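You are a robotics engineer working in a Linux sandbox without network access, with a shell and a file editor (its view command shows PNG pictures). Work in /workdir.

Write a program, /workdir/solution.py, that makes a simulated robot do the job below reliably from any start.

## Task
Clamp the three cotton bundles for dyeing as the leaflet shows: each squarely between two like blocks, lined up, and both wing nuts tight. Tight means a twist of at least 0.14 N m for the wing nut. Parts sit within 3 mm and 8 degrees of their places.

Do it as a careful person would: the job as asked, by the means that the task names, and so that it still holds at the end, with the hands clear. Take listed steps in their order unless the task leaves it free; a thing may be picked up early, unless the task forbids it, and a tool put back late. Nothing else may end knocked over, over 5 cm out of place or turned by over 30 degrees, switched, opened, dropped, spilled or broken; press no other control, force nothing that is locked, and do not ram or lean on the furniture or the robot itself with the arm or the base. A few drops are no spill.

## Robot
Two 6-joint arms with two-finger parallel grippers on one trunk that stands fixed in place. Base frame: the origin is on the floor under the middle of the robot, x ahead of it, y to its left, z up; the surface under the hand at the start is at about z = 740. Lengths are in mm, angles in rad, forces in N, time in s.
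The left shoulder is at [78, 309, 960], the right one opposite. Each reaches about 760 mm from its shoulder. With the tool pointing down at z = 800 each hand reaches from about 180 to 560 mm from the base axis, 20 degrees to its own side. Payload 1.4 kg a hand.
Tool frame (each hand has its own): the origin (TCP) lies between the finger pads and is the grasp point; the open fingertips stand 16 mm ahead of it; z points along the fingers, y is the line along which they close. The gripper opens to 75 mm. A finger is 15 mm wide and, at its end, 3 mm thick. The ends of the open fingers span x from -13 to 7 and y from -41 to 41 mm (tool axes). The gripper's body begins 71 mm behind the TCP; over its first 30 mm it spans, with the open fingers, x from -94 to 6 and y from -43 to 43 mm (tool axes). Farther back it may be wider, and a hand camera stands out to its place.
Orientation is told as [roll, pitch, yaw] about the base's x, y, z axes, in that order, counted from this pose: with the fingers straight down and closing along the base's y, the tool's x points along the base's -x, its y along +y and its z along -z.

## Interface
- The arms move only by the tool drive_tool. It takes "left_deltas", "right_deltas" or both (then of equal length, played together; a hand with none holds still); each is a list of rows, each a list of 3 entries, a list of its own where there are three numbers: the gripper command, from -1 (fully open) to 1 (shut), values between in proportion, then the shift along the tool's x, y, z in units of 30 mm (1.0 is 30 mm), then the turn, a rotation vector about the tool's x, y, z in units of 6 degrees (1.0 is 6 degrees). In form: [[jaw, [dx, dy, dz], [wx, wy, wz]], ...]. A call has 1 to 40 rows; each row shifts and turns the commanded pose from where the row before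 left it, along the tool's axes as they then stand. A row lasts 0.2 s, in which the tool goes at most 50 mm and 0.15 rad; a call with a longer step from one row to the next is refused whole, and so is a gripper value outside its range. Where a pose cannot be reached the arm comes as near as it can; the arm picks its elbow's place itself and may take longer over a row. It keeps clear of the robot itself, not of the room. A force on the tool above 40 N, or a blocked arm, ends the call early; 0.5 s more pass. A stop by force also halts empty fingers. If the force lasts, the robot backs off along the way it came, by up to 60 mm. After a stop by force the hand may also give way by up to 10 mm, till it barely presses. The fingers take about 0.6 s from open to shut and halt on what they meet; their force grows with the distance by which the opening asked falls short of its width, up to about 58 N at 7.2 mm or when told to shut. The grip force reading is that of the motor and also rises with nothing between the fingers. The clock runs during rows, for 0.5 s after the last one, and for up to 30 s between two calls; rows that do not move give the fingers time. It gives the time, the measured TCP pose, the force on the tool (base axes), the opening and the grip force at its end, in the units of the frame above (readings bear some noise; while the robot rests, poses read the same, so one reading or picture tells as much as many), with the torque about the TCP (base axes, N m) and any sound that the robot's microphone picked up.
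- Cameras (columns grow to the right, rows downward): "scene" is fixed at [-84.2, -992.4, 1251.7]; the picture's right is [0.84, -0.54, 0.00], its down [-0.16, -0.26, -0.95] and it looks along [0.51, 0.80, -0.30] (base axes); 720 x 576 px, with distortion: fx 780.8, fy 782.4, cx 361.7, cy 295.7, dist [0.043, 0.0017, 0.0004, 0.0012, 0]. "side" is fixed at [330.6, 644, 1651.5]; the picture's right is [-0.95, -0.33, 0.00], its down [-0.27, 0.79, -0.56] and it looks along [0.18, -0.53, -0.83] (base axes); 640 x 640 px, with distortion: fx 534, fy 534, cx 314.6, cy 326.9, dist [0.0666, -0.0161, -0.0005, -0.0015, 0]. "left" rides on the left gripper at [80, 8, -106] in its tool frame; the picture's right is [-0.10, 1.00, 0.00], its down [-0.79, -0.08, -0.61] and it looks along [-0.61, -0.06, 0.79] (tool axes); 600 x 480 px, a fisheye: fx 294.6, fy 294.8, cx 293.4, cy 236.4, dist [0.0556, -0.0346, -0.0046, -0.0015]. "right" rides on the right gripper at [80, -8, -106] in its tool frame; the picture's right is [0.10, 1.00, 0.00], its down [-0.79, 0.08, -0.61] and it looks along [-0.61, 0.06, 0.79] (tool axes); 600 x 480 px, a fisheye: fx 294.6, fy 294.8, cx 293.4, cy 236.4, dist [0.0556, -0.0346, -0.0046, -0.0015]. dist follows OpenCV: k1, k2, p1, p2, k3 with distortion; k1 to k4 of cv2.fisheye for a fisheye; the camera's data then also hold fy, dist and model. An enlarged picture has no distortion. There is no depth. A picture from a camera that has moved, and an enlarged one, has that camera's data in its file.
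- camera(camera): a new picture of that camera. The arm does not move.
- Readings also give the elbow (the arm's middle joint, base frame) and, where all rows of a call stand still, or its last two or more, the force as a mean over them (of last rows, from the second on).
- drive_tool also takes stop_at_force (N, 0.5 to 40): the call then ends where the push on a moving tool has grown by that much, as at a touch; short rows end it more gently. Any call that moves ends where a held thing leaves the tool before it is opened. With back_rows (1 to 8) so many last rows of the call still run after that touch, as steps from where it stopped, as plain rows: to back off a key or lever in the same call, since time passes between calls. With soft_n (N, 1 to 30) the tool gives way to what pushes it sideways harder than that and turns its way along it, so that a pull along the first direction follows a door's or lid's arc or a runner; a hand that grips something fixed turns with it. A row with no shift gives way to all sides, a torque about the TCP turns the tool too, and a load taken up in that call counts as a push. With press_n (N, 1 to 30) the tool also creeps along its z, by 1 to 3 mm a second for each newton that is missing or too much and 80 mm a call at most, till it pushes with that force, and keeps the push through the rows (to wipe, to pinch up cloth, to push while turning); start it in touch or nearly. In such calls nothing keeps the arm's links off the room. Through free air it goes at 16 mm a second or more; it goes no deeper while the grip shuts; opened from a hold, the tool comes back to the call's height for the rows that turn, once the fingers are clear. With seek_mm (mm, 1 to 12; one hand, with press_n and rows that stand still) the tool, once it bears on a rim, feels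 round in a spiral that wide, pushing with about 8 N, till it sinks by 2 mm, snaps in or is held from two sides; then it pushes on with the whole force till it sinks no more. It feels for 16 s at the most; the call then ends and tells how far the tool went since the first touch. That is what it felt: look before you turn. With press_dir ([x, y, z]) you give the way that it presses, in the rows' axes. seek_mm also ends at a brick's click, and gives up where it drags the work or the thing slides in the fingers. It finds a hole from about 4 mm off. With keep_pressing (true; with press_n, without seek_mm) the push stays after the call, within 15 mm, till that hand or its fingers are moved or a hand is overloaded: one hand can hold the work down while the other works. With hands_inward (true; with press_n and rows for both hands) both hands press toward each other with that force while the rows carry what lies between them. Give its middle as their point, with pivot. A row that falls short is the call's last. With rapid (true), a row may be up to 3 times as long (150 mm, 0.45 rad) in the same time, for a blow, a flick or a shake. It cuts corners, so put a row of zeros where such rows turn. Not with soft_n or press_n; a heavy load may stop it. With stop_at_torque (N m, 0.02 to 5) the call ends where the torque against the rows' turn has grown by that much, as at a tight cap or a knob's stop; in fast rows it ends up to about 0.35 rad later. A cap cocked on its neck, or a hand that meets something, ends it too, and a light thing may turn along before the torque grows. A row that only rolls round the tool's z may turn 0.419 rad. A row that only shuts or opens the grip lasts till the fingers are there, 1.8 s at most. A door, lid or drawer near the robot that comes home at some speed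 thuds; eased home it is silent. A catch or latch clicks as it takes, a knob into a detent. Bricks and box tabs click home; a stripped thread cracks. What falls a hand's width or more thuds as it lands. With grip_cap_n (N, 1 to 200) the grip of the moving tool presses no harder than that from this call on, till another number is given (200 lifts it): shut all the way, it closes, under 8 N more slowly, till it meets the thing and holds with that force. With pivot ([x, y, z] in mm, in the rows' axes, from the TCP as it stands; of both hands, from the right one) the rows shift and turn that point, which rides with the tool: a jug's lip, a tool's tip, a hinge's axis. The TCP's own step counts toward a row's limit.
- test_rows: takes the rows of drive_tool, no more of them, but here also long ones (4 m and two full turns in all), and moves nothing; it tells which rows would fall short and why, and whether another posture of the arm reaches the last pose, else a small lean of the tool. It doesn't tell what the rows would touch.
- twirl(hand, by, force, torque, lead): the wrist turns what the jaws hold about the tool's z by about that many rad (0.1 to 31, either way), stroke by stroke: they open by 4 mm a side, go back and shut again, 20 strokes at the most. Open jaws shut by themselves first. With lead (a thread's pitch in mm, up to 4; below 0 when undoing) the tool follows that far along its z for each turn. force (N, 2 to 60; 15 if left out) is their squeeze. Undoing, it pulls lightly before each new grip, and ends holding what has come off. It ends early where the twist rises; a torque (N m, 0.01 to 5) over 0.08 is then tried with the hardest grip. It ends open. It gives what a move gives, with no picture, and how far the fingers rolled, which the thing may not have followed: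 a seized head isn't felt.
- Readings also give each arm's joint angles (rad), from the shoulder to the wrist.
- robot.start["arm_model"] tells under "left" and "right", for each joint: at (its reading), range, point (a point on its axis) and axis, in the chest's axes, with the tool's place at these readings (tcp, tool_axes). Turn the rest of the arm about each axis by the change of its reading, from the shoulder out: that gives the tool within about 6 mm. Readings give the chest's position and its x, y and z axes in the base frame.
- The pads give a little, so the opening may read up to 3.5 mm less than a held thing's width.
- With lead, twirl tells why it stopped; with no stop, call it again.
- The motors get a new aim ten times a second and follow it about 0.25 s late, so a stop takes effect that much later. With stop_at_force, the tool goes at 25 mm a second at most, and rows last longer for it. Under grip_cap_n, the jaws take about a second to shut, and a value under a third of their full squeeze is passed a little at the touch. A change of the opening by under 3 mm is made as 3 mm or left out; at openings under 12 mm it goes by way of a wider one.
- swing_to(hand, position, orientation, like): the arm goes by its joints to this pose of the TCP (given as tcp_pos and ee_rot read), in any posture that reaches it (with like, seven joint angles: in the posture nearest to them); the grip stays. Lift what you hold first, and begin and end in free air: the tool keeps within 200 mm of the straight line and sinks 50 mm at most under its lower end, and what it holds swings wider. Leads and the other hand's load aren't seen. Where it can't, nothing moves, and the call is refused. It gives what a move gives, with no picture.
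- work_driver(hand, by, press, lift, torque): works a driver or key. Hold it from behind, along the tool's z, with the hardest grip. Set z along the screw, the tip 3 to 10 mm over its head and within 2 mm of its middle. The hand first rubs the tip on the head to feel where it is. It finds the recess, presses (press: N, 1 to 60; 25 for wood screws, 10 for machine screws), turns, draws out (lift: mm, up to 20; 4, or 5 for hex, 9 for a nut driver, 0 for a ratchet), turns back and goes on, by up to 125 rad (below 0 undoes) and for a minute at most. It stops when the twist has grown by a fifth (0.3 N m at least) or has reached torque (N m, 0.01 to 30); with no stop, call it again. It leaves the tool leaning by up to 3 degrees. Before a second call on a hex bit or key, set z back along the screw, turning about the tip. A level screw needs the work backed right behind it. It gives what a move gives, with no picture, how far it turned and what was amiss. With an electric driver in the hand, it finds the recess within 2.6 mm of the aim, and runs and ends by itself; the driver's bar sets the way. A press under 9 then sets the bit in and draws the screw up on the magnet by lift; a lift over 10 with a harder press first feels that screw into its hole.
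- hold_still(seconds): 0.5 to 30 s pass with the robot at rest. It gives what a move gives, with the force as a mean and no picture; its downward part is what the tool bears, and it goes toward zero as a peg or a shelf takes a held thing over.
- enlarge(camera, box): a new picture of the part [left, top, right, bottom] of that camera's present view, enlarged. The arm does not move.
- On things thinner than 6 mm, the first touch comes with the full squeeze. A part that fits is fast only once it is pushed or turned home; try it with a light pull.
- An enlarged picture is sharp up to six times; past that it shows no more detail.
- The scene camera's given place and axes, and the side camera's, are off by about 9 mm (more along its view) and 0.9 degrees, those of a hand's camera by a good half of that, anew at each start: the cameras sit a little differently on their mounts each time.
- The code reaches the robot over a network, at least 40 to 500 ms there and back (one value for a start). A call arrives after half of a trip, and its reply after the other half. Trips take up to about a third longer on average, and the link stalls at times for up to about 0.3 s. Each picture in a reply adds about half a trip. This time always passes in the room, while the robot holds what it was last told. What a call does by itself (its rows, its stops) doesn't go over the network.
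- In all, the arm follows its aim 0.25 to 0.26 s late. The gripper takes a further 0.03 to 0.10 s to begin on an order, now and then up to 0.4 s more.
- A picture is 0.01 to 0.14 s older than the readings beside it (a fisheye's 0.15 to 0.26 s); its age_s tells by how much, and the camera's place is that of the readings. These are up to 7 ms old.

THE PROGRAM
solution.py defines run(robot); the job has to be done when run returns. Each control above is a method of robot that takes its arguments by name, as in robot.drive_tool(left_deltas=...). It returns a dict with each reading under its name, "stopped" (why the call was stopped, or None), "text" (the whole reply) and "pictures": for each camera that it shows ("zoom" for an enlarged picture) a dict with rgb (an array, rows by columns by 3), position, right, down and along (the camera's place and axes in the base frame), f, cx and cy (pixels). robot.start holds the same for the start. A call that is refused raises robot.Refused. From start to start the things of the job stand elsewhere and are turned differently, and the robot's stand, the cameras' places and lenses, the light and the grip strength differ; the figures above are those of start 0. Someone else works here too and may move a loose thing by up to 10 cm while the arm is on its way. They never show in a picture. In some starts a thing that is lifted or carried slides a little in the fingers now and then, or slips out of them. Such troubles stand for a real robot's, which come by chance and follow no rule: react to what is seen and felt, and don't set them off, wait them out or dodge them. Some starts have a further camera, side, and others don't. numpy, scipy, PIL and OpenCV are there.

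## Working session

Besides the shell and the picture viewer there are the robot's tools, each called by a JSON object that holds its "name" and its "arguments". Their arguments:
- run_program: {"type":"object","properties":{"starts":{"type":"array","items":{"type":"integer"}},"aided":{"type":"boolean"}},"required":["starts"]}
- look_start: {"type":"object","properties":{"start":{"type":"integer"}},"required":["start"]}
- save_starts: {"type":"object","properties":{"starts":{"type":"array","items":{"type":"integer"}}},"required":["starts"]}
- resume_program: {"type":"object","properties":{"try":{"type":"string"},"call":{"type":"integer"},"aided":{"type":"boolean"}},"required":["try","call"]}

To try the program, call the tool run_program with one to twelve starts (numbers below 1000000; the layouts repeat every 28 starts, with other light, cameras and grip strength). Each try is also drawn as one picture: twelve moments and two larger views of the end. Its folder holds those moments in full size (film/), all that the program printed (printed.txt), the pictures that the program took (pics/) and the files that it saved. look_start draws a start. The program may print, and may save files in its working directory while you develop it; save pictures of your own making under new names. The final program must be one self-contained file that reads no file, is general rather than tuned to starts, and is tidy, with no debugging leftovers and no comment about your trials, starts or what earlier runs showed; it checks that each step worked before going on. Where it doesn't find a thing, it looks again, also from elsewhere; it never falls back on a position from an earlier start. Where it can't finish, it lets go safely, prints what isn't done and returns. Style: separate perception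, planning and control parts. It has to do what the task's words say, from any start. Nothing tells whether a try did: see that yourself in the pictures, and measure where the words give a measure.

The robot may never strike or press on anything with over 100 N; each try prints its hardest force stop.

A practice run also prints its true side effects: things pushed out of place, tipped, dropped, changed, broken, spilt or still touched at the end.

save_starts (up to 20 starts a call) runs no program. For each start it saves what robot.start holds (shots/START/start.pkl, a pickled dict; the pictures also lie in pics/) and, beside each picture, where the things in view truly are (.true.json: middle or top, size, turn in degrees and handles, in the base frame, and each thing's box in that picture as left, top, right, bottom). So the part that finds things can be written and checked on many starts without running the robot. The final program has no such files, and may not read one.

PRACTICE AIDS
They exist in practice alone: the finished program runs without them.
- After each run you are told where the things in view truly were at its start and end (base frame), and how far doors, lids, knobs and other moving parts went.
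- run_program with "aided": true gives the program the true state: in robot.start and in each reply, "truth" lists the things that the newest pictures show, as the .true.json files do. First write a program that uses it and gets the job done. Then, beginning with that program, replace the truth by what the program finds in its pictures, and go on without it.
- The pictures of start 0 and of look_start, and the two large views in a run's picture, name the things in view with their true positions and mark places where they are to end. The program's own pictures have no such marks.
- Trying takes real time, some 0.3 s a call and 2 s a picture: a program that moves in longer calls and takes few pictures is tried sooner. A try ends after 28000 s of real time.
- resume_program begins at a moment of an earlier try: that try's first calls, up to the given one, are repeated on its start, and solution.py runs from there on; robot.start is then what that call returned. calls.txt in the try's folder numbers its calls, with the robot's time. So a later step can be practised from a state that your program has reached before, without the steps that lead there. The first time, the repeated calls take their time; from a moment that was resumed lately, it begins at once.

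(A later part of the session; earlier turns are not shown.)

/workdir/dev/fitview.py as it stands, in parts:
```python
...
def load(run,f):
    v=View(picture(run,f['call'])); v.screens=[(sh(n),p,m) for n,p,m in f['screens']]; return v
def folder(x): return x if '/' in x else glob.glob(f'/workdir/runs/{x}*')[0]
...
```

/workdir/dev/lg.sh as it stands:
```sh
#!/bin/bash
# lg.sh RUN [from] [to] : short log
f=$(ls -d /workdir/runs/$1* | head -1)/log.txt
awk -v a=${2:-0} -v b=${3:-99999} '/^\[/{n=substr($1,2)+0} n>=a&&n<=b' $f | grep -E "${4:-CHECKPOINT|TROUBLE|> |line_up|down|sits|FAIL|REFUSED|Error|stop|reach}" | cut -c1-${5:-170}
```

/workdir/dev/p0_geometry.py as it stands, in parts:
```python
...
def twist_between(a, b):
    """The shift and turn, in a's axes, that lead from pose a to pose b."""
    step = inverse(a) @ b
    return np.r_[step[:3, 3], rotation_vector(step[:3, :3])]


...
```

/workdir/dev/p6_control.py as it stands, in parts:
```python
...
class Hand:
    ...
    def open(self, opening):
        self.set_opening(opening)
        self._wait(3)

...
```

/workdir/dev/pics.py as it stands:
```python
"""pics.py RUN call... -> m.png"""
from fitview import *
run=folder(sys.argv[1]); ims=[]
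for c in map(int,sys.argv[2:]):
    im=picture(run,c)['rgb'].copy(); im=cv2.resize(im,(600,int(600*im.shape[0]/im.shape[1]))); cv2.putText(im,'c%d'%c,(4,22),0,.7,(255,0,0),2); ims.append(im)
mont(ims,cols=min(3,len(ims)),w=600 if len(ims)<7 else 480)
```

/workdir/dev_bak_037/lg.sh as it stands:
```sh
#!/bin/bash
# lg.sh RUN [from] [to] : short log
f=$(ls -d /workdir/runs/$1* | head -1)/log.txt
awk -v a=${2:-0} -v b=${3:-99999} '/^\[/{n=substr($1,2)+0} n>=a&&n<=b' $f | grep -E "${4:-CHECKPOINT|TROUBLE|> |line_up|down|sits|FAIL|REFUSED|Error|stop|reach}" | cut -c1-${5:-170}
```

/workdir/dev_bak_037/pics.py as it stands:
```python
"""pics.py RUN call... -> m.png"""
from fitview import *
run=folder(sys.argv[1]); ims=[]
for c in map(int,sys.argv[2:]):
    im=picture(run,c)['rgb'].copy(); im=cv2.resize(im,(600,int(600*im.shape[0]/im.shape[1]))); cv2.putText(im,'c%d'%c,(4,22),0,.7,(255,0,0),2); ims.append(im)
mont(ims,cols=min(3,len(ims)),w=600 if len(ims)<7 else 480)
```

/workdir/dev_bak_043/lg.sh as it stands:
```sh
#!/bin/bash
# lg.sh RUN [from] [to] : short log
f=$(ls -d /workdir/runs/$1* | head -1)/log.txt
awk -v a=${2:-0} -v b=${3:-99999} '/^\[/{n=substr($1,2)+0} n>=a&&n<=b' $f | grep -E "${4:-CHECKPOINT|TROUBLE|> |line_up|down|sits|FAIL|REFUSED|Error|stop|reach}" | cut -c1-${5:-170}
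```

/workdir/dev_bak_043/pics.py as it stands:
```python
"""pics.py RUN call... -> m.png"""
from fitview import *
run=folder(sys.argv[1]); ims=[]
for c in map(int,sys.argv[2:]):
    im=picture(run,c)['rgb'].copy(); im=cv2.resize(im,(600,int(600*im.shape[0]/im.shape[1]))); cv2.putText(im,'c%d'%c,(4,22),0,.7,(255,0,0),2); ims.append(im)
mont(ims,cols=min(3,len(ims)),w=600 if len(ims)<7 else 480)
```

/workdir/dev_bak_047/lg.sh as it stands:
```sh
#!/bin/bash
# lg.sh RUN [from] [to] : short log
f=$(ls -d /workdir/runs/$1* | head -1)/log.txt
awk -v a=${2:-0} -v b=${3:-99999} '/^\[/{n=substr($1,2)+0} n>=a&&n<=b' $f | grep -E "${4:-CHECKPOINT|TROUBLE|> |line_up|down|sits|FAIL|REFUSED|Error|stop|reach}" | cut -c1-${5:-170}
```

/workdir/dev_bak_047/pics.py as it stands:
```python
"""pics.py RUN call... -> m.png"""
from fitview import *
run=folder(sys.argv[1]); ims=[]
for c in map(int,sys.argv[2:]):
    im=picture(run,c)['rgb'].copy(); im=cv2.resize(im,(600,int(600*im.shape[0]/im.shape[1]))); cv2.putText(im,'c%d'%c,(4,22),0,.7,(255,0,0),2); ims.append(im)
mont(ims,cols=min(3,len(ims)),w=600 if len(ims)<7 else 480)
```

```bash
cd /workdir/dev; ./lg.sh 047_start57 460 503 '.' 210
```

```text
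[460 857s] VERDICT ro(0 -0|0) sq(1 -0|0) tr(1 -1|0) bu(1 -0|0) bu(1 -0|0) bu(-0 0|1) ro(1 1|0) sq(-0 0|0) tr(1 1|0) ba(-0 0|0)
[460 857s] > start_nut nut11 wing nut by the round blocks
[461 861s] drive_tool right 14  [440.9, -58.3, 882.0] F [-1.53, -1.21, -0.25] T [-0.02, -0.01, -0.03] w 34.5 52.8 
[462 861s]   measure #609 bar 9 OK sup 0.88 shown 0.40 d 165 (1.9 0.3 3.6|-0.3 -1.1 0.2) onbase est (0.0 0.0 64.0 yaw 0.0 tilt 0.1) true (0.0 0.0 64.0 yaw -0.0 tilt 0.0) 0
[462 861s]   measure #610 base 10 OK sup 0.94 shown 0.14 d 229 (-0.3 -0.1 0.2|-0.1 0.2 -0.2) err [-3.1  2.5 -1.9] 0.1
[463 861s]   measure #611 bar 9 OK sup 0.83 shown 0.21 d 169 (-1.4 -1.1 -1.9|-0.2 0.2 0.1) onbase est (0.1 -0.3 64.0 yaw 0.3 tilt 0.1) true (0.0 0.0 64.0 yaw -0.0 tilt 0.0) 0
[463 861s]   measure #612 base 10 OK sup 0.92 shown 0.09 d 230 (0.1 -0.2 0.2|-0.2 0.1 0.1) err [-3.2  2.6 -2. ] 0.1
[463 861s]   measure #613 nut 11 OK sup 0.85 shown 0.86 d 149 (-0.0 -0.8 0.7|0.3 0.2 0.0) onbase est (-130.6 -1.0 120.1 yaw 109.0 tilt 0.3) true (-130.4 -1.1 120.3 yaw -71.0 tilt 0.0) 1
[463 861s]   line_up (-0.7 0.9 2.6|0.2 -0.2 -0.0)
[464 864s] drive_tool right 5  [440.8, -58.4, 861.3] F [-0.79, -0.01, 0.2] T [0.01, 0.03, 0.03] w 34.5 52.7 
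[465 864s]   measure #614 bar 9 OK sup 0.84 shown 0.38 d 146 (1.3 0.3 1.4|-0.2 -0.2 -0.1) onbase est (0.1 -0.3 64.0 yaw 0.2 tilt 0.1) true (0.0 0.0 64.0 yaw -0.0 tilt 0.0) 0
[465 864s]   measure #615 base 10 OK sup 0.94 shown 0.10 d 209 (-0.4 -0.5 -0.5|0.1 0.2 -0.1) err [-3.   2.3 -1.9] 0.1
[466 864s]   measure #616 bar 9 OK sup 0.76 shown 0.17 d 146 (0.7 -0.1 1.0|-0.1 -0.0 -0.0) onbase est (0.1 -0.2 64.0 yaw 0.2 tilt 0.1) true (0.0 0.0 64.0 yaw -0.0 tilt 0.0) 0
[466 864s]   measure #617 base 10 OK sup 0.88 shown 0.05 d 209 (-0.5 -0.1 -0.4|-0.2 0.1 0.1) err [-3.   2.2 -1.9] 0.1
[466 864s]   measure #618 nut 11 OK sup 0.86 shown 0.86 d 149 (-0.0 -0.6 0.6|-0.2 0.2 -0.1) onbase est (-130.9 -1.4 99.0 yaw 108.8 tilt 0.1) true (-130.4 -1.1 100.3 yaw -71.0 tilt 0.0) 1
[466 864s]   line_up (-1.0 1.3 -0.5|0.1 -0.0 -0.2)
[467 866s] drive_tool right 5  [443.6, -57.9, 861.9] F [-0.2, -0.12, 0.42] T [-0.03, -0.02, 0.01] w 34.5 52.8 
[468 866s]   measure #619 bar 9 OK sup 0.82 shown 0.39 d 148 (0.3 0.6 0.2|0.1 -0.3 0.1) onbase est (0.1 -0.2 64.0 yaw 0.2 tilt 0.2) true (0.0 0.0 64.0 yaw -0.0 tilt 0.0) 0
[468 866s]   measure #620 base 10 OK sup 0.90 shown 0.09 d 210 (-0.5 -0.5 -0.2|-0.0 0.2 -0.2) err [-2.7  2.1 -1.9] 0.1
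[469 866s]   measure #621 bar 9 OK sup 0.80 shown 0.18 d 148 (0.3 -0.2 0.4|0.0 0.1 -0.1) onbase est (0.2 -0.2 64.0 yaw 0.2 tilt 0.2) true (0.0 0.0 64.0 yaw -0.0 tilt 0.0) 0
[469 866s]   measure #622 base 10 OK sup 0.86 shown 0.04 d 210 (-0.4 0.0 -0.2|0.0 0.1 0.0) err [-2.7  2.1 -1.9] 0.1
[469 866s]   measure #623 nut 11 OK sup 0.86 shown 0.86 d 149 (-0.0 -0.5 0.5|0.1 0.0 0.1) onbase est (-130.5 1.3 99.6 yaw 109.1 tilt 0.1) true (-129.5 1.8 101.3 yaw -71.0 tilt 0.0) 1
[469 866s]   line_up (1.4 0.1 0.1|0.1 -0.1 0.1)
[470 869s] drive_tool right 5  [442.7, -59.0, 861.7] F [-0.09, -0.34, 0.78] T [0.0, 0.0, 0.0] w 34.5 52.3 
[471 869s]   measure #624 bar 9 OK sup 0.82 shown 0.40 d 147 (0.2 0.1 0.4|0.1 -0.2 0.1) onbase est (0.2 -0.2 64.0 yaw 0.2 tilt 0.2) true (0.0 0.0 64.0 yaw -0.0 tilt 0.0) 0
[471 869s]   measure #625 base 10 OK sup 0.89 shown 0.09 d 209 (-0.2 -0.5 -0.1|-0.0 0.1 -0.2) err [-2.8  2.  -1.9] 0.1
[472 869s]   measure #626 bar 9 OK sup 0.79 shown 0.19 d 147 (0.4 -0.3 0.5|-0.0 0.0 -0.1) onbase est (0.2 -0.2 64.0 yaw 0.2 tilt 0.2) true (0.0 0.0 64.0 yaw -0.0 tilt 0.0) 0
[472 869s]   measure #627 base 10 OK sup 0.85 shown 0.04 d 209 (-0.1 0.0 -0.0|0.0 0.1 0.1) err [-2.8  1.9 -1.8] 0.2
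[472 869s]   measure #628 nut 11 OK sup 0.85 shown 0.86 d 149 (-0.0 -0.3 0.3|0.1 -0.0 -0.1) onbase est (-129.8 0.3 99.4 yaw 109.0 tilt 0.2) true (-128.8 0.5 100.3 yaw -71.0 tilt 0.0) 1
[472 869s]   line_up (0.2 -0.2 -0.1|0.2 -0.1 0.0)
[473 872s] drive_tool right 6  [442.6, -58.7, 848.5] F [1.38, 0.82, 4.89] T [0.04, 0.01, 0.02] w 34.5 52.5 
[474 876s] drive_tool right 12 {'stop_at_torque': 0.15} [438.0, -63.2, 847.2] F [0.8, 0.23, 6.9] T [0.1, -0.01, 0.02] w 34.5 52.2 
[475 879s] drive_tool right 11 {'stop_at_torque': 0.15} [432.7, -62.7, 848.1] F [-2.74, -2.1, 9.32] T [0.07, 0.01, 0.0] w 34.5 53.1 
[476 882s] drive_tool right 14 {'stop_at_torque': 0.15} [430.3, -55.9, 850.0] F [-2.17, -0.94, 8.21] T [-0.01, -0.04, 0.02] w 34.5 53.7 
[477 882s]   measure #629 bar 9 OK sup 0.84 shown 0.33 d 265 (-0.0 -0.5 0.2|-0.2 -0.4 -0.5) onbase est (0.1 -0.2 64.0 yaw 0.2 tilt 0.2) true (0.0 0.0 64.0 yaw -0.0 tilt 0.0) 0
[477 882s]   measure #630 base 10 OK sup 0.87 shown 0.23 d 301 (-0.3 -0.0 0.2|-0.1 0.0 0.1) err [-3.1  2.2 -1.9] -0.2
[478 882s]   measure #631 bar 9 OK sup 0.79 shown 0.23 d 264 (-0.3 0.2 1.3|0.0 -0.3 0.0) onbase est (0.2 -0.1 64.1 yaw 0.2 tilt 0.2) true (0.0 0.0 64.0 yaw -0.0 tilt 0.0) 0
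[478 882s]   measure #632 base 10 FAIL sup 0.00 shown 0.02 d 301 (0.0 0.0 0.0|0.0 0.0 0.0) 
[478 882s]   measure #633 nut 11 OK sup 0.86 shown 0.86 d 149 (0.0 -0.2 0.0|-0.4 -0.2 -0.0) onbase est (-129.6 -1.1 86.5 yaw -70.2 tilt 1.0) true (-130.1 -0.2 84.3 yaw 109.0 tilt 0.0) 2
[478 882s]   pressed (-129.6 -1.1 -1.0 yaw -70.2 tilt 1.0) give 1.8
[479 891s] drive_tool right 32  [441.9, -56.0, 844.1] F [-2.94, -1.1, -2.04] T [0.01, -0.01, -0.05] w 34.5 52.3 
[480 893s] drive_tool right 9  [440.7, -56.8, 868.1] F [1.03, 0.63, -0.49] T [0.02, 0.04, -0.01] w 34.5 52.8 
[481 896s] drive_tool right 10  [442.0, -58.2, 878.8] F [1.69, 1.06, -0.16] T [0.0, -0.01, -0.03] w 34.5 53.3 
[482 896s]   measure #634 bar 9 FAIL sup 0.38 shown 0.38 d 165 (-3.5 14.2 -2.0|0.3 0.8 6.1) 
[482 896s]   measure #635 base 10 FAIL sup 0.60 shown 0.14 d 227 (1.1 3.2 1.4|0.2 0.0 0.9) 
[483 896s]   measure #637 bar 9 OK sup 0.64 shown 0.22 d 162 (-7.5 13.5 1.1|-0.7 0.2 6.2) onbase est (0.2 -0.1 64.1 yaw 0.2 tilt 0.2) true (0.4 0.9 64.0 yaw -0.0 tilt 0.0) 0
[483 896s]   measure #638 base 10 FAIL sup 0.18 shown 0.09 d 226 (0.2 0.3 -0.4|0.8 0.1 0.0) 
[483 896s]   measure #639 nut 11 OK sup 0.84 shown 0.86 d 148 (-0.0 -0.1 0.4|-0.2 0.3 -2.3) onbase est (-122.5 -1.0 117.0 yaw 101.9 tilt 1.0) true (-130.2 0.8 117.0 yaw 100.0 tilt 0.0) 0
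[483 896s]   line_up (-3.4 -6.8 -0.5|-1.0 0.1 -7.2)
[484 900s] drive_tool right 6  [440.6, -49.8, 881.1] F [0.33, 0.26, 0.52] T [-0.01, 0.0, 0.02] w 34.5 53.1 
[485 900s]   measure #640 bar 9 FAIL sup 0.34 shown 0.40 d 167 (-1.4 0.5 -1.3|1.5 -0.1 0.0) 
[485 900s]   measure #642 base 10 OK sup 0.72 shown 0.14 d 229 (8.4 1.1 1.1|0.1 0.2 0.0) err [  93.7 -240.    -1.7] 179.7
[486 900s]   measure #643 bar 9 FAIL sup 0.49 shown 0.23 d 168 (-0.0 0.2 0.3|0.2 0.2 0.1) 
[486 900s]   measure #644 base 10 OK sup 0.85 shown 0.10 d 229 (0.1 0.8 0.5|-0.6 0.7 0.6) err [  94.1 -239.9   -1.5] -179.9
[486 900s]   measure #645 nut 11 OK sup 0.88 shown 0.86 d 148 (0.0 -0.3 0.2|-0.2 0.0 -1.0) onbase est (-139.4 0.0 117.6 yaw 108.2 tilt 0.6) true (-122.4 -1.2 120.3 yaw 107.0 tilt 0.0) 1
[486 900s] TROUBLE in start_nut the base is not where it was
[486 900s] TROUBLE in fill the base is not where it was
[486 900s] > recover
[486 900s] > set_down nut11 
[487 906s] drive_tool right 15  [306.0, -106.1, 803.3] F [-0.35, 0.06, 0.54] T [-0.02, -0.03, 0.0] w 34.5 53.1 
[488 906s]   measure #646 nut 12 FAIL sup 0.04 shown 1.00 d 173 (-0.7 2.4 -0.1|0.1 0.0 -0.1) 
[488 906s]   adopt #647 base 10 OK sup 0.69 shown 0.49 d 311 (14.2 1.2 -2.6|-0.2 -0.9 -0.4) err [-8.2 21.3 -0. ] 179.4
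[489 906s]   measure #648 nut 11 OK sup 0.84 shown 0.86 d 148 (-0.0 -0.2 0.2|-0.2 0.1 -0.6) onbase est (144.4 -145.5 45.2 yaw 104.1 tilt 0.8) true (-123.7 144.9 44.0 yaw 102.0 tilt 0.0) 0
[490 909s] drive_tool right 5  [305.7, -105.9, 764.0] F [0.1, 0.8, -0.2] T [-0.02, 0.06, 0.01] w 34.5 53.6 
[491 910s] drive_tool right 6 {'stop_at_force': 12} [305.9, -106.5, 759.3] F [-0.92, -0.62, 6.68] T [0.05, 0.07, 0.03] w 34.5 52.6 
[492 912s] drive_tool right 3  [305.2, -107.0, 758.3] F [-0.18, -0.17, 1.6] T [0.03, -0.01, -0.05] w 47.5 0.0 
[493 914s] drive_tool right 6  [305.9, -106.1, 802.5] F [0.35, -0.13, -1.32] T [-0.01, -0.01, 0.01] w 47.5 0.1 
[493 914s] CHECKPOINT fill wing nut by the round blocks
[493 914s] > take nut11 left
[494 921s] drive_tool right 32  [316.0, -415.5, 937.6] F [1.18, -0.01, 0.72] T [0.01, -0.01, 0.03] w 47.5 0.1 
[495 928s] drive_tool left 29  [301.0, -83.6, 806.1] F [-0.06, 0.61, 0.82] T [0.01, 0.01, -0.02] w 58.0 0.0 
[496 928s]   measure #649 nut 11 OK sup 0.66 shown 1.00 d 191 (-2.3 -2.1 -2.0|0.0 0.4 -1.8) err [-3.4  2.2 -0. ] -0.1
[496 928s]   measure #650 bar 9 OK sup 0.71 shown 0.32 d 190 (0.1 -1.0 -1.4|0.0 0.7 -0.4) onbase est (0.2 -0.2 64.0 yaw 0.2 tilt 0.1) true (0.4 0.9 64.0 yaw -0.0 tilt 0.0) 0
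[496 928s]   measure #652 base 10 OK sup 0.71 shown 0.32 d 225 (22.5 0.9 -0.5|-0.1 0.9 0.9) err [-0.9  1.  -0.2] -179.9
[496 928s]   measure #653 nut 12 FAIL sup 0.02 shown 0.86 d 214 (-3.1 1.1 0.6|-0.0 0.2 -0.1) 
[496 928s]   measure #654 bundle 6 OK sup 0.79 shown 0.56 d 216 (1.5 0.3 0.3|-0.1 0.4 -0.9) onbase est (75.5 0.1 28.3 yaw -179.5 tilt 0.9) true (-74.5 -0.1 28.0 yaw 90.0 tilt 0.0) 0
[496 928s]   measure #655 triangle 2 FAIL sup 0.18 shown 0.31 d 204 (-0.4 -0.1 0.0|0.0 -0.1 0.1) 
[497 928s]   measure #656 nut 11 OK sup 0.74 shown 1.00 d 190 (0.4 0.6 1.2|0.6 0.3 -0.1) err [-1.8  2.3  0.1] -0.3
[498 932s] drive_tool left 6  [302.5, -83.2, 757.4] F [-0.47, 1.11, 0.75] T [0.03, -0.01, 0.02] w 58.0 0.0 
[499 934s] drive_tool left 6 {'grip_cap_n': 200} [302.4, -84.2, 757.0] F [-1.15, 1.35, 0.13] T [0.02, 0.0, -0.02] w 34.6 52.6 
[500 936s] drive_tool left 6  [301.9, -84.9, 800.4] F [0.75, -0.79, -1.26] T [-0.01, 0.0, -0.01] w 34.6 53.5 
[501 936s]   measure #657 nut 11 OK sup 0.82 shown 0.88 d 152 (0.1 -0.6 0.6|0.4 1.5 0.6) onbase est (126.1 -146.2 45.5 yaw 102.6 tilt 1.8) true (-125.6 145.6 43.3 yaw 103.0 tilt 0.0) 1
[502 936s] VERDICT ro(152 -1|0) sq(-1 -1|0) tr(-152 7|-60) bu(-0 -2|0) bu(-0 -1|0) bu(-2 0|0) ro(151 -1|-0) sq(-1 -2|0) tr(-153 6|-60) ba(-0 -1|0)
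[502 936s] > start_nut nut11 wing nut by the round blocks
[503 943s] drive_tool left 28  [337.2, 194.0, 877.5] F [0.17, 0.25, 0.22] T [0.02, 0.03, 0.01] w 34.6 53.1 
```

```bash
cd /workdir/dev; export OMP_NUM_THREADS=1 OPENBLAS_NUM_THREADS=1; python - <<'E'
from fitview import *
F=pickle.load(open(folder('047_start57')+'/fits.pkl','rb'))
for i in range(634,646):
    f=F[i]; print(i,f['shape'],'%.2f'%f['support'],twist_between(f['expected'],f['place'])*(1,1,1,57,57,57),np.sqrt(np.diag(f['doubt']))*(1,1,1,57,57,57))
E
grep -E "camera|enlarge" ../runs/047_start60/calls.txt | awk '$1>256 && $1<296' | tr '\n' ';'; python pics.py 047_start60 2 13 66
```

```text
634 bar 0.38 [-3.49 14.2  -1.99  0.25  0.78  6.1 ] [2.25 2.34 1.35 0.38 0.37 0.5 ]
635 base 0.60 [1.06 3.23 1.39 0.21 0.03 0.92] [2.37 2.43 1.34 0.36 0.36 0.5 ]
636 bar 0.51 [-0.3  11.5  -0.11  0.19  0.42  4.98] [2.25 2.34 1.35 0.38 0.37 0.5 ]
637 bar 0.64 [-7.53 13.45  1.05 -0.67  0.17  6.12] [5.53 5.56 1.48 0.71 0.7  7.97]
638 base 0.18 [ 0.21  0.34 -0.38  0.78  0.12  0.05] [0.85 1.01 1.2  0.58 0.55 0.36]
639 nut 0.84 [-0.05 -0.12  0.45 -0.23  0.29 -2.32] [0.77 0.97 0.83 1.07 1.04 1.1 ]
640 bar 0.34 [-1.42  0.49 -1.29  1.52 -0.1   0.04] [1.34 1.38 1.3  0.6  0.56 0.48]
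641 base 0.70 [ 7.44  0.91 -0.25  0.32  0.18 -0.07] [1.41 1.54 1.29 0.59 0.56 0.49]
642 base 0.72 [8.38 1.13 1.06 0.09 0.18 0.02] [5.2  5.23 1.43 0.84 0.82 7.97]
643 bar 0.49 [-0.01  0.16  0.34  0.2   0.22  0.06] [1.05 1.89 1.42 0.51 0.76 0.8 ]
644 base 0.85 [ 0.09  0.79  0.48 -0.58  0.74  0.62] [1.03 1.89 1.42 0.49 0.76 0.8 ]
645 nut 0.88 [ 0.01 -0.3   0.24 -0.18  0.04 -0.95] [0.77 0.98 0.84 1.09 1.05 1.12]
257 551.5 s enlarge;259 553.2 s camera;261 557.0 s camera;264 566.2 s camera;267 575.5 s camera;270 585.7 s camera;273 594.5 s camera;275 598.6 s camera;277 604.0 s camera;280 615.2 s camera;283 624.2 s camera;285 628.4 s camera;287 632.4 s camera;289 636.9 s camera;291 641.5 s camera;294 650.8 s camera;
```

View /workdir/m.png

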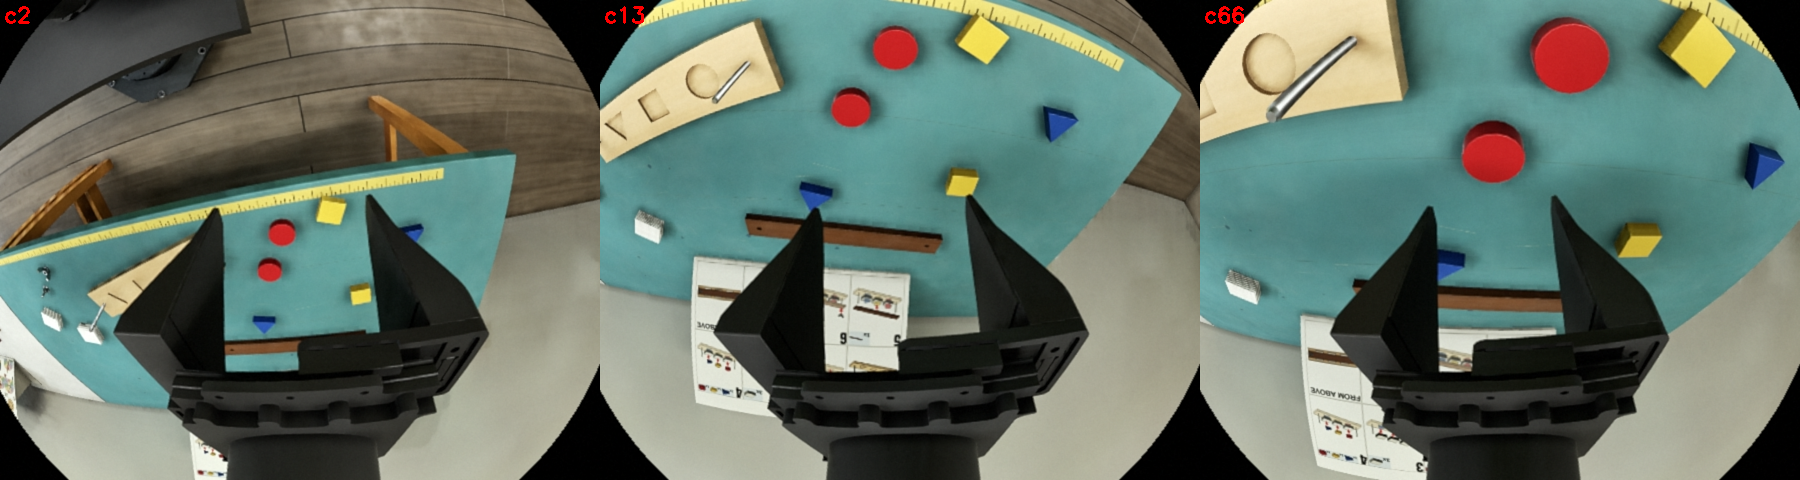

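```bash
cd /workdir/dev; export OMP_NUM_THREADS=1 OPENBLAS_NUM_THREADS=1; python pics.py 047_start57 471 477 478 482 485 488; grep -h "pressed" ../runs/04[3-7]_*/log.txt | awk '{print $6,$NF}' | sort -n | tr '\n' ';'
```

```text
-6.6 1.0;-6.4 0.0;-6.4 0.5;-6.3 0.7;-6.3 1.1;-6.2 1.3;-6.1 1.6;-6.0 0.4;-6.0 0.4;-6.0 0.5;-6.0 0.7;-6.0 1.6;-5.9 0.6;-5.9 0.7;-5.9 1.1;-5.8 0.0;-5.8 0.2;-5.8 0.9;-5.8 1.1;-5.7 0.0;-5.7 0.3;-5.7 0.4;-5.7 0.4;-5.7 0.5;-5.7 0.6;-5.7 0.8;-5.7 1.8;-5.6 0.1;-5.6 0.5;-5.6 0.7;-5.6 0.9;-5.5 0.0;-5.5 0.5;-5.5 0.8;-5.5 0.8;-5.4 0.0;-5.4 0.4;-5.4 0.5;-5.4 0.5;-5.4 0.5;-5.4 0.8;-5.4 0.9;-5.4 1.0;-5.4 1.5;-5.3 0.5;-5.3 0.7;-5.3 0.7;-5.2 0.5;-5.2 0.5;-5.2 0.5;-5.2 0.8;-5.1 0.6;-5.1 0.7;-5.1 1.1;-5.0 0.2;-5.0 0.3;-5.0 0.7;-5.0 0.9;-5.0 1.0;-4.9 0.6;-4.9 1.3;-4.8 0.7;-4.6 0.5;-4.5 0.2;-4.3 0.3;-4.2 0.5;-1.0 1.8;-0.1 1.2;
```

View /workdir/m.png

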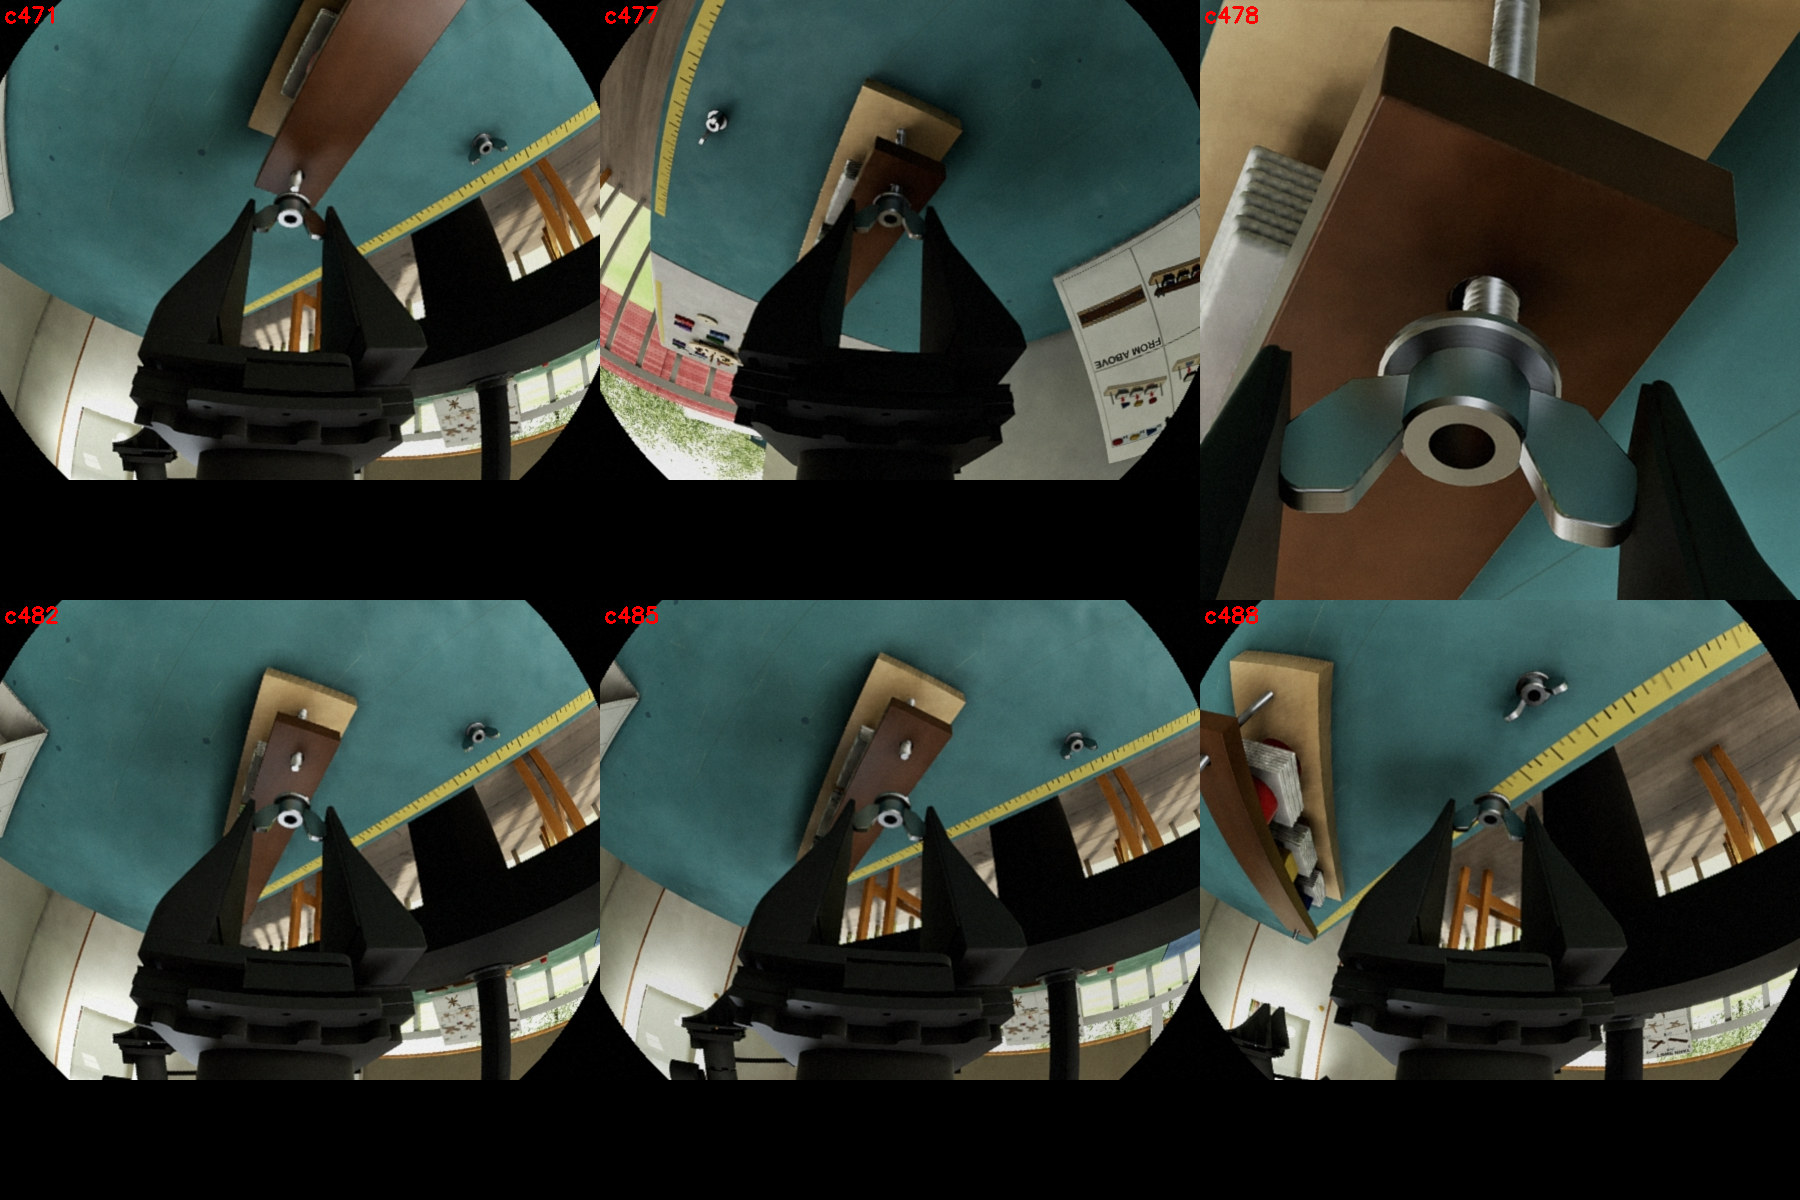

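```bash
cd /workdir/dev; grep -n "pressed" ../runs/0[34]*/log.txt | awk '$6>-4' | cut -c1-150; f=$(grep -l "pressed.* -0.1 yaw" ../runs/04[3-7]*/log.txt | head -1); n=$(grep "pressed.* -0.1 yaw" $f | head -1 | sed 's/^\[\([0-9]*\).*/\1/'); ./lg.sh $(basename $(dirname $f)) $((n-7)) $((n+22)) 'drive|nut 1|pressed|base 10' 210
```

```text
../runs/031_start5/log.txt:16:[626 1314s]   nut pressed hand 16.9 [-0.3, -0.2, 14.0] [0.19, -0.02, 0.19] 34.7 [65.0, -74.0, 21.0] 01, 1.0]]
../runs/039_start32/log.txt:920:[410 711s]   pressed (133.0 2.1 -1.3 yaw 126.8 tilt 1.4) give 0.6
../runs/043_start47/log.txt:820:[360 603s]   pressed (-130.7 -2.2 -0.1 yaw -4.8 tilt 0.4) give 1.2
../runs/047_start57/log.txt:1014:[478 882s]   pressed (-129.6 -1.1 -1.0 yaw -70.2 tilt 1.0) give 1.8
[353 591s]   measure #525 base 10 OK sup 0.94 shown 0.36 d 267 (0.1 0.7 -0.1|0.3 -0.2 -0.2) err [-5.  -0.6  1. ] -0.1
[354 591s]   measure #527 base 10 OK sup 0.95 shown 0.03 d 266 (-0.1 -0.1 0.2|-0.0 0.0 -0.0) err [-5.1 -0.7  1. ] -0.1
[354 591s]   measure #528 nut 11 OK sup 0.87 shown 0.85 d 150 (-0.0 0.6 0.5|0.1 -0.0 0.2) onbase est (-130.0 -0.3 99.8 yaw 175.4 tilt 0.1) true (-130.0 -0.3 100.0 yaw -5.0 tilt 0.0) 0
[355 594s] drive_tool right 6  [362.8, 34.2, 851.5] F [-0.72, -0.32, 0.13] T [0.0, 0.01, -0.01] w 34.5 57.2 
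[356 597s] drive_tool right 12 {'stop_at_torque': 0.15} [358.3, 37.0, 851.9] F [-0.18, -1.14, 1.7] T [0.01, 0.03, -0.01] w 34.5 56.3 
[357 600s] drive_tool right 11 {'stop_at_torque': 0.15} [359.1, 40.2, 851.4] F [-1.22, -1.47, 7.65] T [-0.07, 0.04, -0.02] w 34.5 56.4 
[358 603s] drive_tool right 14 {'stop_at_torque': 0.15} [364.2, 41.1, 850.2] F [-2.15, -2.31, 6.2] T [-0.06, 0.02, 0.05] w 34.5 56.7 
[359 603s]   measure #530 base 10 OK sup 0.96 shown 0.30 d 251 (-0.2 0.1 -0.3|0.1 -0.1 0.2) err [-7.  -0.6  0.9] -0.0
[360 603s]   measure #532 base 10 FAIL sup 0.00 shown 0.00 d 251 (0.0 0.0 0.0|0.0 0.0 0.0) 
[360 603s]   measure #533 nut 11 OK sup 0.87 shown 0.85 d 150 (0.0 0.5 0.4|0.4 0.1 0.0) onbase est (-130.7 -2.2 87.4 yaw -4.8 tilt 0.4) true (-130.8 -0.9 87.3 yaw 175.0 tilt 0.0) 1
[360 603s]   pressed (-130.7 -2.2 -0.1 yaw -4.8 tilt 0.4) give 1.2
[361 612s] drive_tool right 32  [362.7, 34.7, 850.7] F [-1.77, -1.3, 2.0] T [0.01, 0.03, -0.02] w 34.5 57.2 
[362 614s] drive_tool right 9  [363.4, 33.7, 872.1] F [-0.4, -0.23, -1.01] T [0.01, 0.0, -0.01] w 34.5 56.7 
[363 617s] drive_tool right 10  [361.6, 30.9, 881.5] F [0.49, 0.59, -0.26] T [-0.02, 0.01, 0.0] w 34.5 56.7 
[364 617s]   measure #535 base 10 OK sup 0.89 shown 0.39 d 280 (0.0 0.0 0.5|0.3 -0.2 -0.3) err [-6.  -0.3  0.9] -0.1
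[365 617s]   measure #537 base 10 OK sup 0.92 shown 0.06 d 279 (-0.1 -0.0 0.2|-0.0 -0.0 -0.0) err [-6.1 -0.5  0.9] -0.1
[365 617s]   measure #538 nut 11 OK sup 0.88 shown 0.86 d 150 (-0.0 0.4 0.2|0.0 -0.2 0.4) onbase est (-131.3 -1.4 117.3 yaw 176.2 tilt 0.7) true (-130.8 -0.9 117.3 yaw -4.0 tilt 0.0) 1
[366 619s] drive_tool right 5  [361.3, 32.9, 864.5] F [-0.69, -0.7, -0.33] T [0.01, 0.03, 0.02] w 34.5 57.0 
[367 619s]   measure #540 base 10 OK sup 0.88 shown 0.37 d 267 (0.0 0.6 -0.2|0.1 0.0 -0.0) err [-6.  -0.1  0.9] -0.0
[368 619s]   measure #542 base 10 OK sup 0.94 shown 0.04 d 266 (-0.0 -0.0 0.0|-0.0 -0.0 -0.0) err [-6.1 -0.3  0.9] -0.1
[368 619s]   measure #543 nut 11 OK sup 0.88 shown 0.86 d 150 (0.0 0.1 0.0|-0.0 -0.1 0.1) onbase est (-129.5 -0.2 100.2 yaw 175.5 tilt 0.4) true (-129.2 0.3 101.0 yaw -5.0 tilt 0.0) 0
[369 622s] drive_tool right 6  [359.7, 32.8, 850.7] F [-1.01, -0.81, -0.5] T [-0.03, 0.02, 0.02] w 34.5 57.3 
[370 625s] drive_tool right 12 {'stop_at_torque': 0.15} [356.3, 37.1, 849.6] F [1.56, 1.87, -0.32] T [-0.04, 0.02, 0.03] w 34.5 57.0 
[371 628s] drive_tool right 11 {'stop_at_torque': 0.15} [357.9, 40.6, 847.6] F [-1.19, -1.78, -0.05] T [0.07, -0.03, 0.0] w 34.5 57.0 
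[372 632s] drive_tool right 14 {'stop_at_torque': 0.15} [362.8, 42.2, 846.0] F [-1.45, -1.86, 0.71] T [-0.13, 0.1, 0.03] w 34.5 57.2 
[373 632s]   measure #545 base 10 OK sup 0.97 shown 0.31 d 247 (-0.2 -0.2 -0.1|-0.0 0.0 0.2) err [-7.5  0.6  0.9] 0.3
[374 632s]   measure #547 base 10 FAIL sup 0.00 shown 0.00 d 247 (0.0 0.0 0.0|0.0 0.0 0.0) 
[374 632s]   measure #548 nut 11 OK sup 0.87 shown 0.85 d 149 (-0.1 0.7 0.2|1.9 0.4 0.4) onbase est (-130.1 -0.2 82.5 yaw -4.2 tilt 0.4) true (-130.0 -0.3 82.0 yaw 175.0 tilt 0.0) 0
[374 632s]   pressed (-130.1 -0.2 -5.0 yaw -4.2 tilt 0.4) give 0.2
[375 634s] drive_tool right 3  [363.3, 42.3, 845.1] F [0.32, 0.05, 0.23] T [-0.01, 0.0, 0.02] w 48.4 0.0 
[376 636s] drive_tool right 6  [363.1, 41.6, 889.3] F [1.09, 1.0, -0.72] T [-0.02, -0.03, 0.02] w 48.4 0.1 
[377 642s] drive_tool right 26  [448.0, -122.7, 810.5] F [-1.55, -0.49, 0.34] T [0.0, 0.0, -0.02] w 58.3 0.0 
[378 642s]   measure #549 nut 12 OK sup 0.77 shown 1.00 d 188 (0.4 1.7 -1.9|-0.2 0.8 -0.2) err [-3.9 -0.  -0. ] -0.1
[378 642s]   measure #550 base 10 OK sup 0.91 shown 0.19 d 400 (2.8 -0.0 -3.5|0.0 0.2 0.1) err [-6.2  0.8  0.8] 0.4
[379 642s]   measure #551 nut 12 OK sup 0.77 shown 1.00 d 186 (-0.4 -0.6 1.2|0.1 -0.0 -0.1) err [-5.   0.7  0.1] -0.1
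[380 645s] drive_tool right 6  [448.8, -122.7, 763.1] F [-0.3, -0.32, 0.83] T [-0.01, -0.02, -0.02] w 58.3 0.0 
[381 647s] drive_tool right 6 {'grip_cap_n': 200} [448.8, -123.4, 762.6] F [1.05, 0.56, 1.1] T [-0.02, 0.02, 0.01] w 34.5 57.1 
[382 649s] drive_tool right 6  [448.4, -123.6, 804.8] F [0.16, 0.37, -1.54] T [-0.02, 0.03, -0.02] w 34.5 57.3 
```

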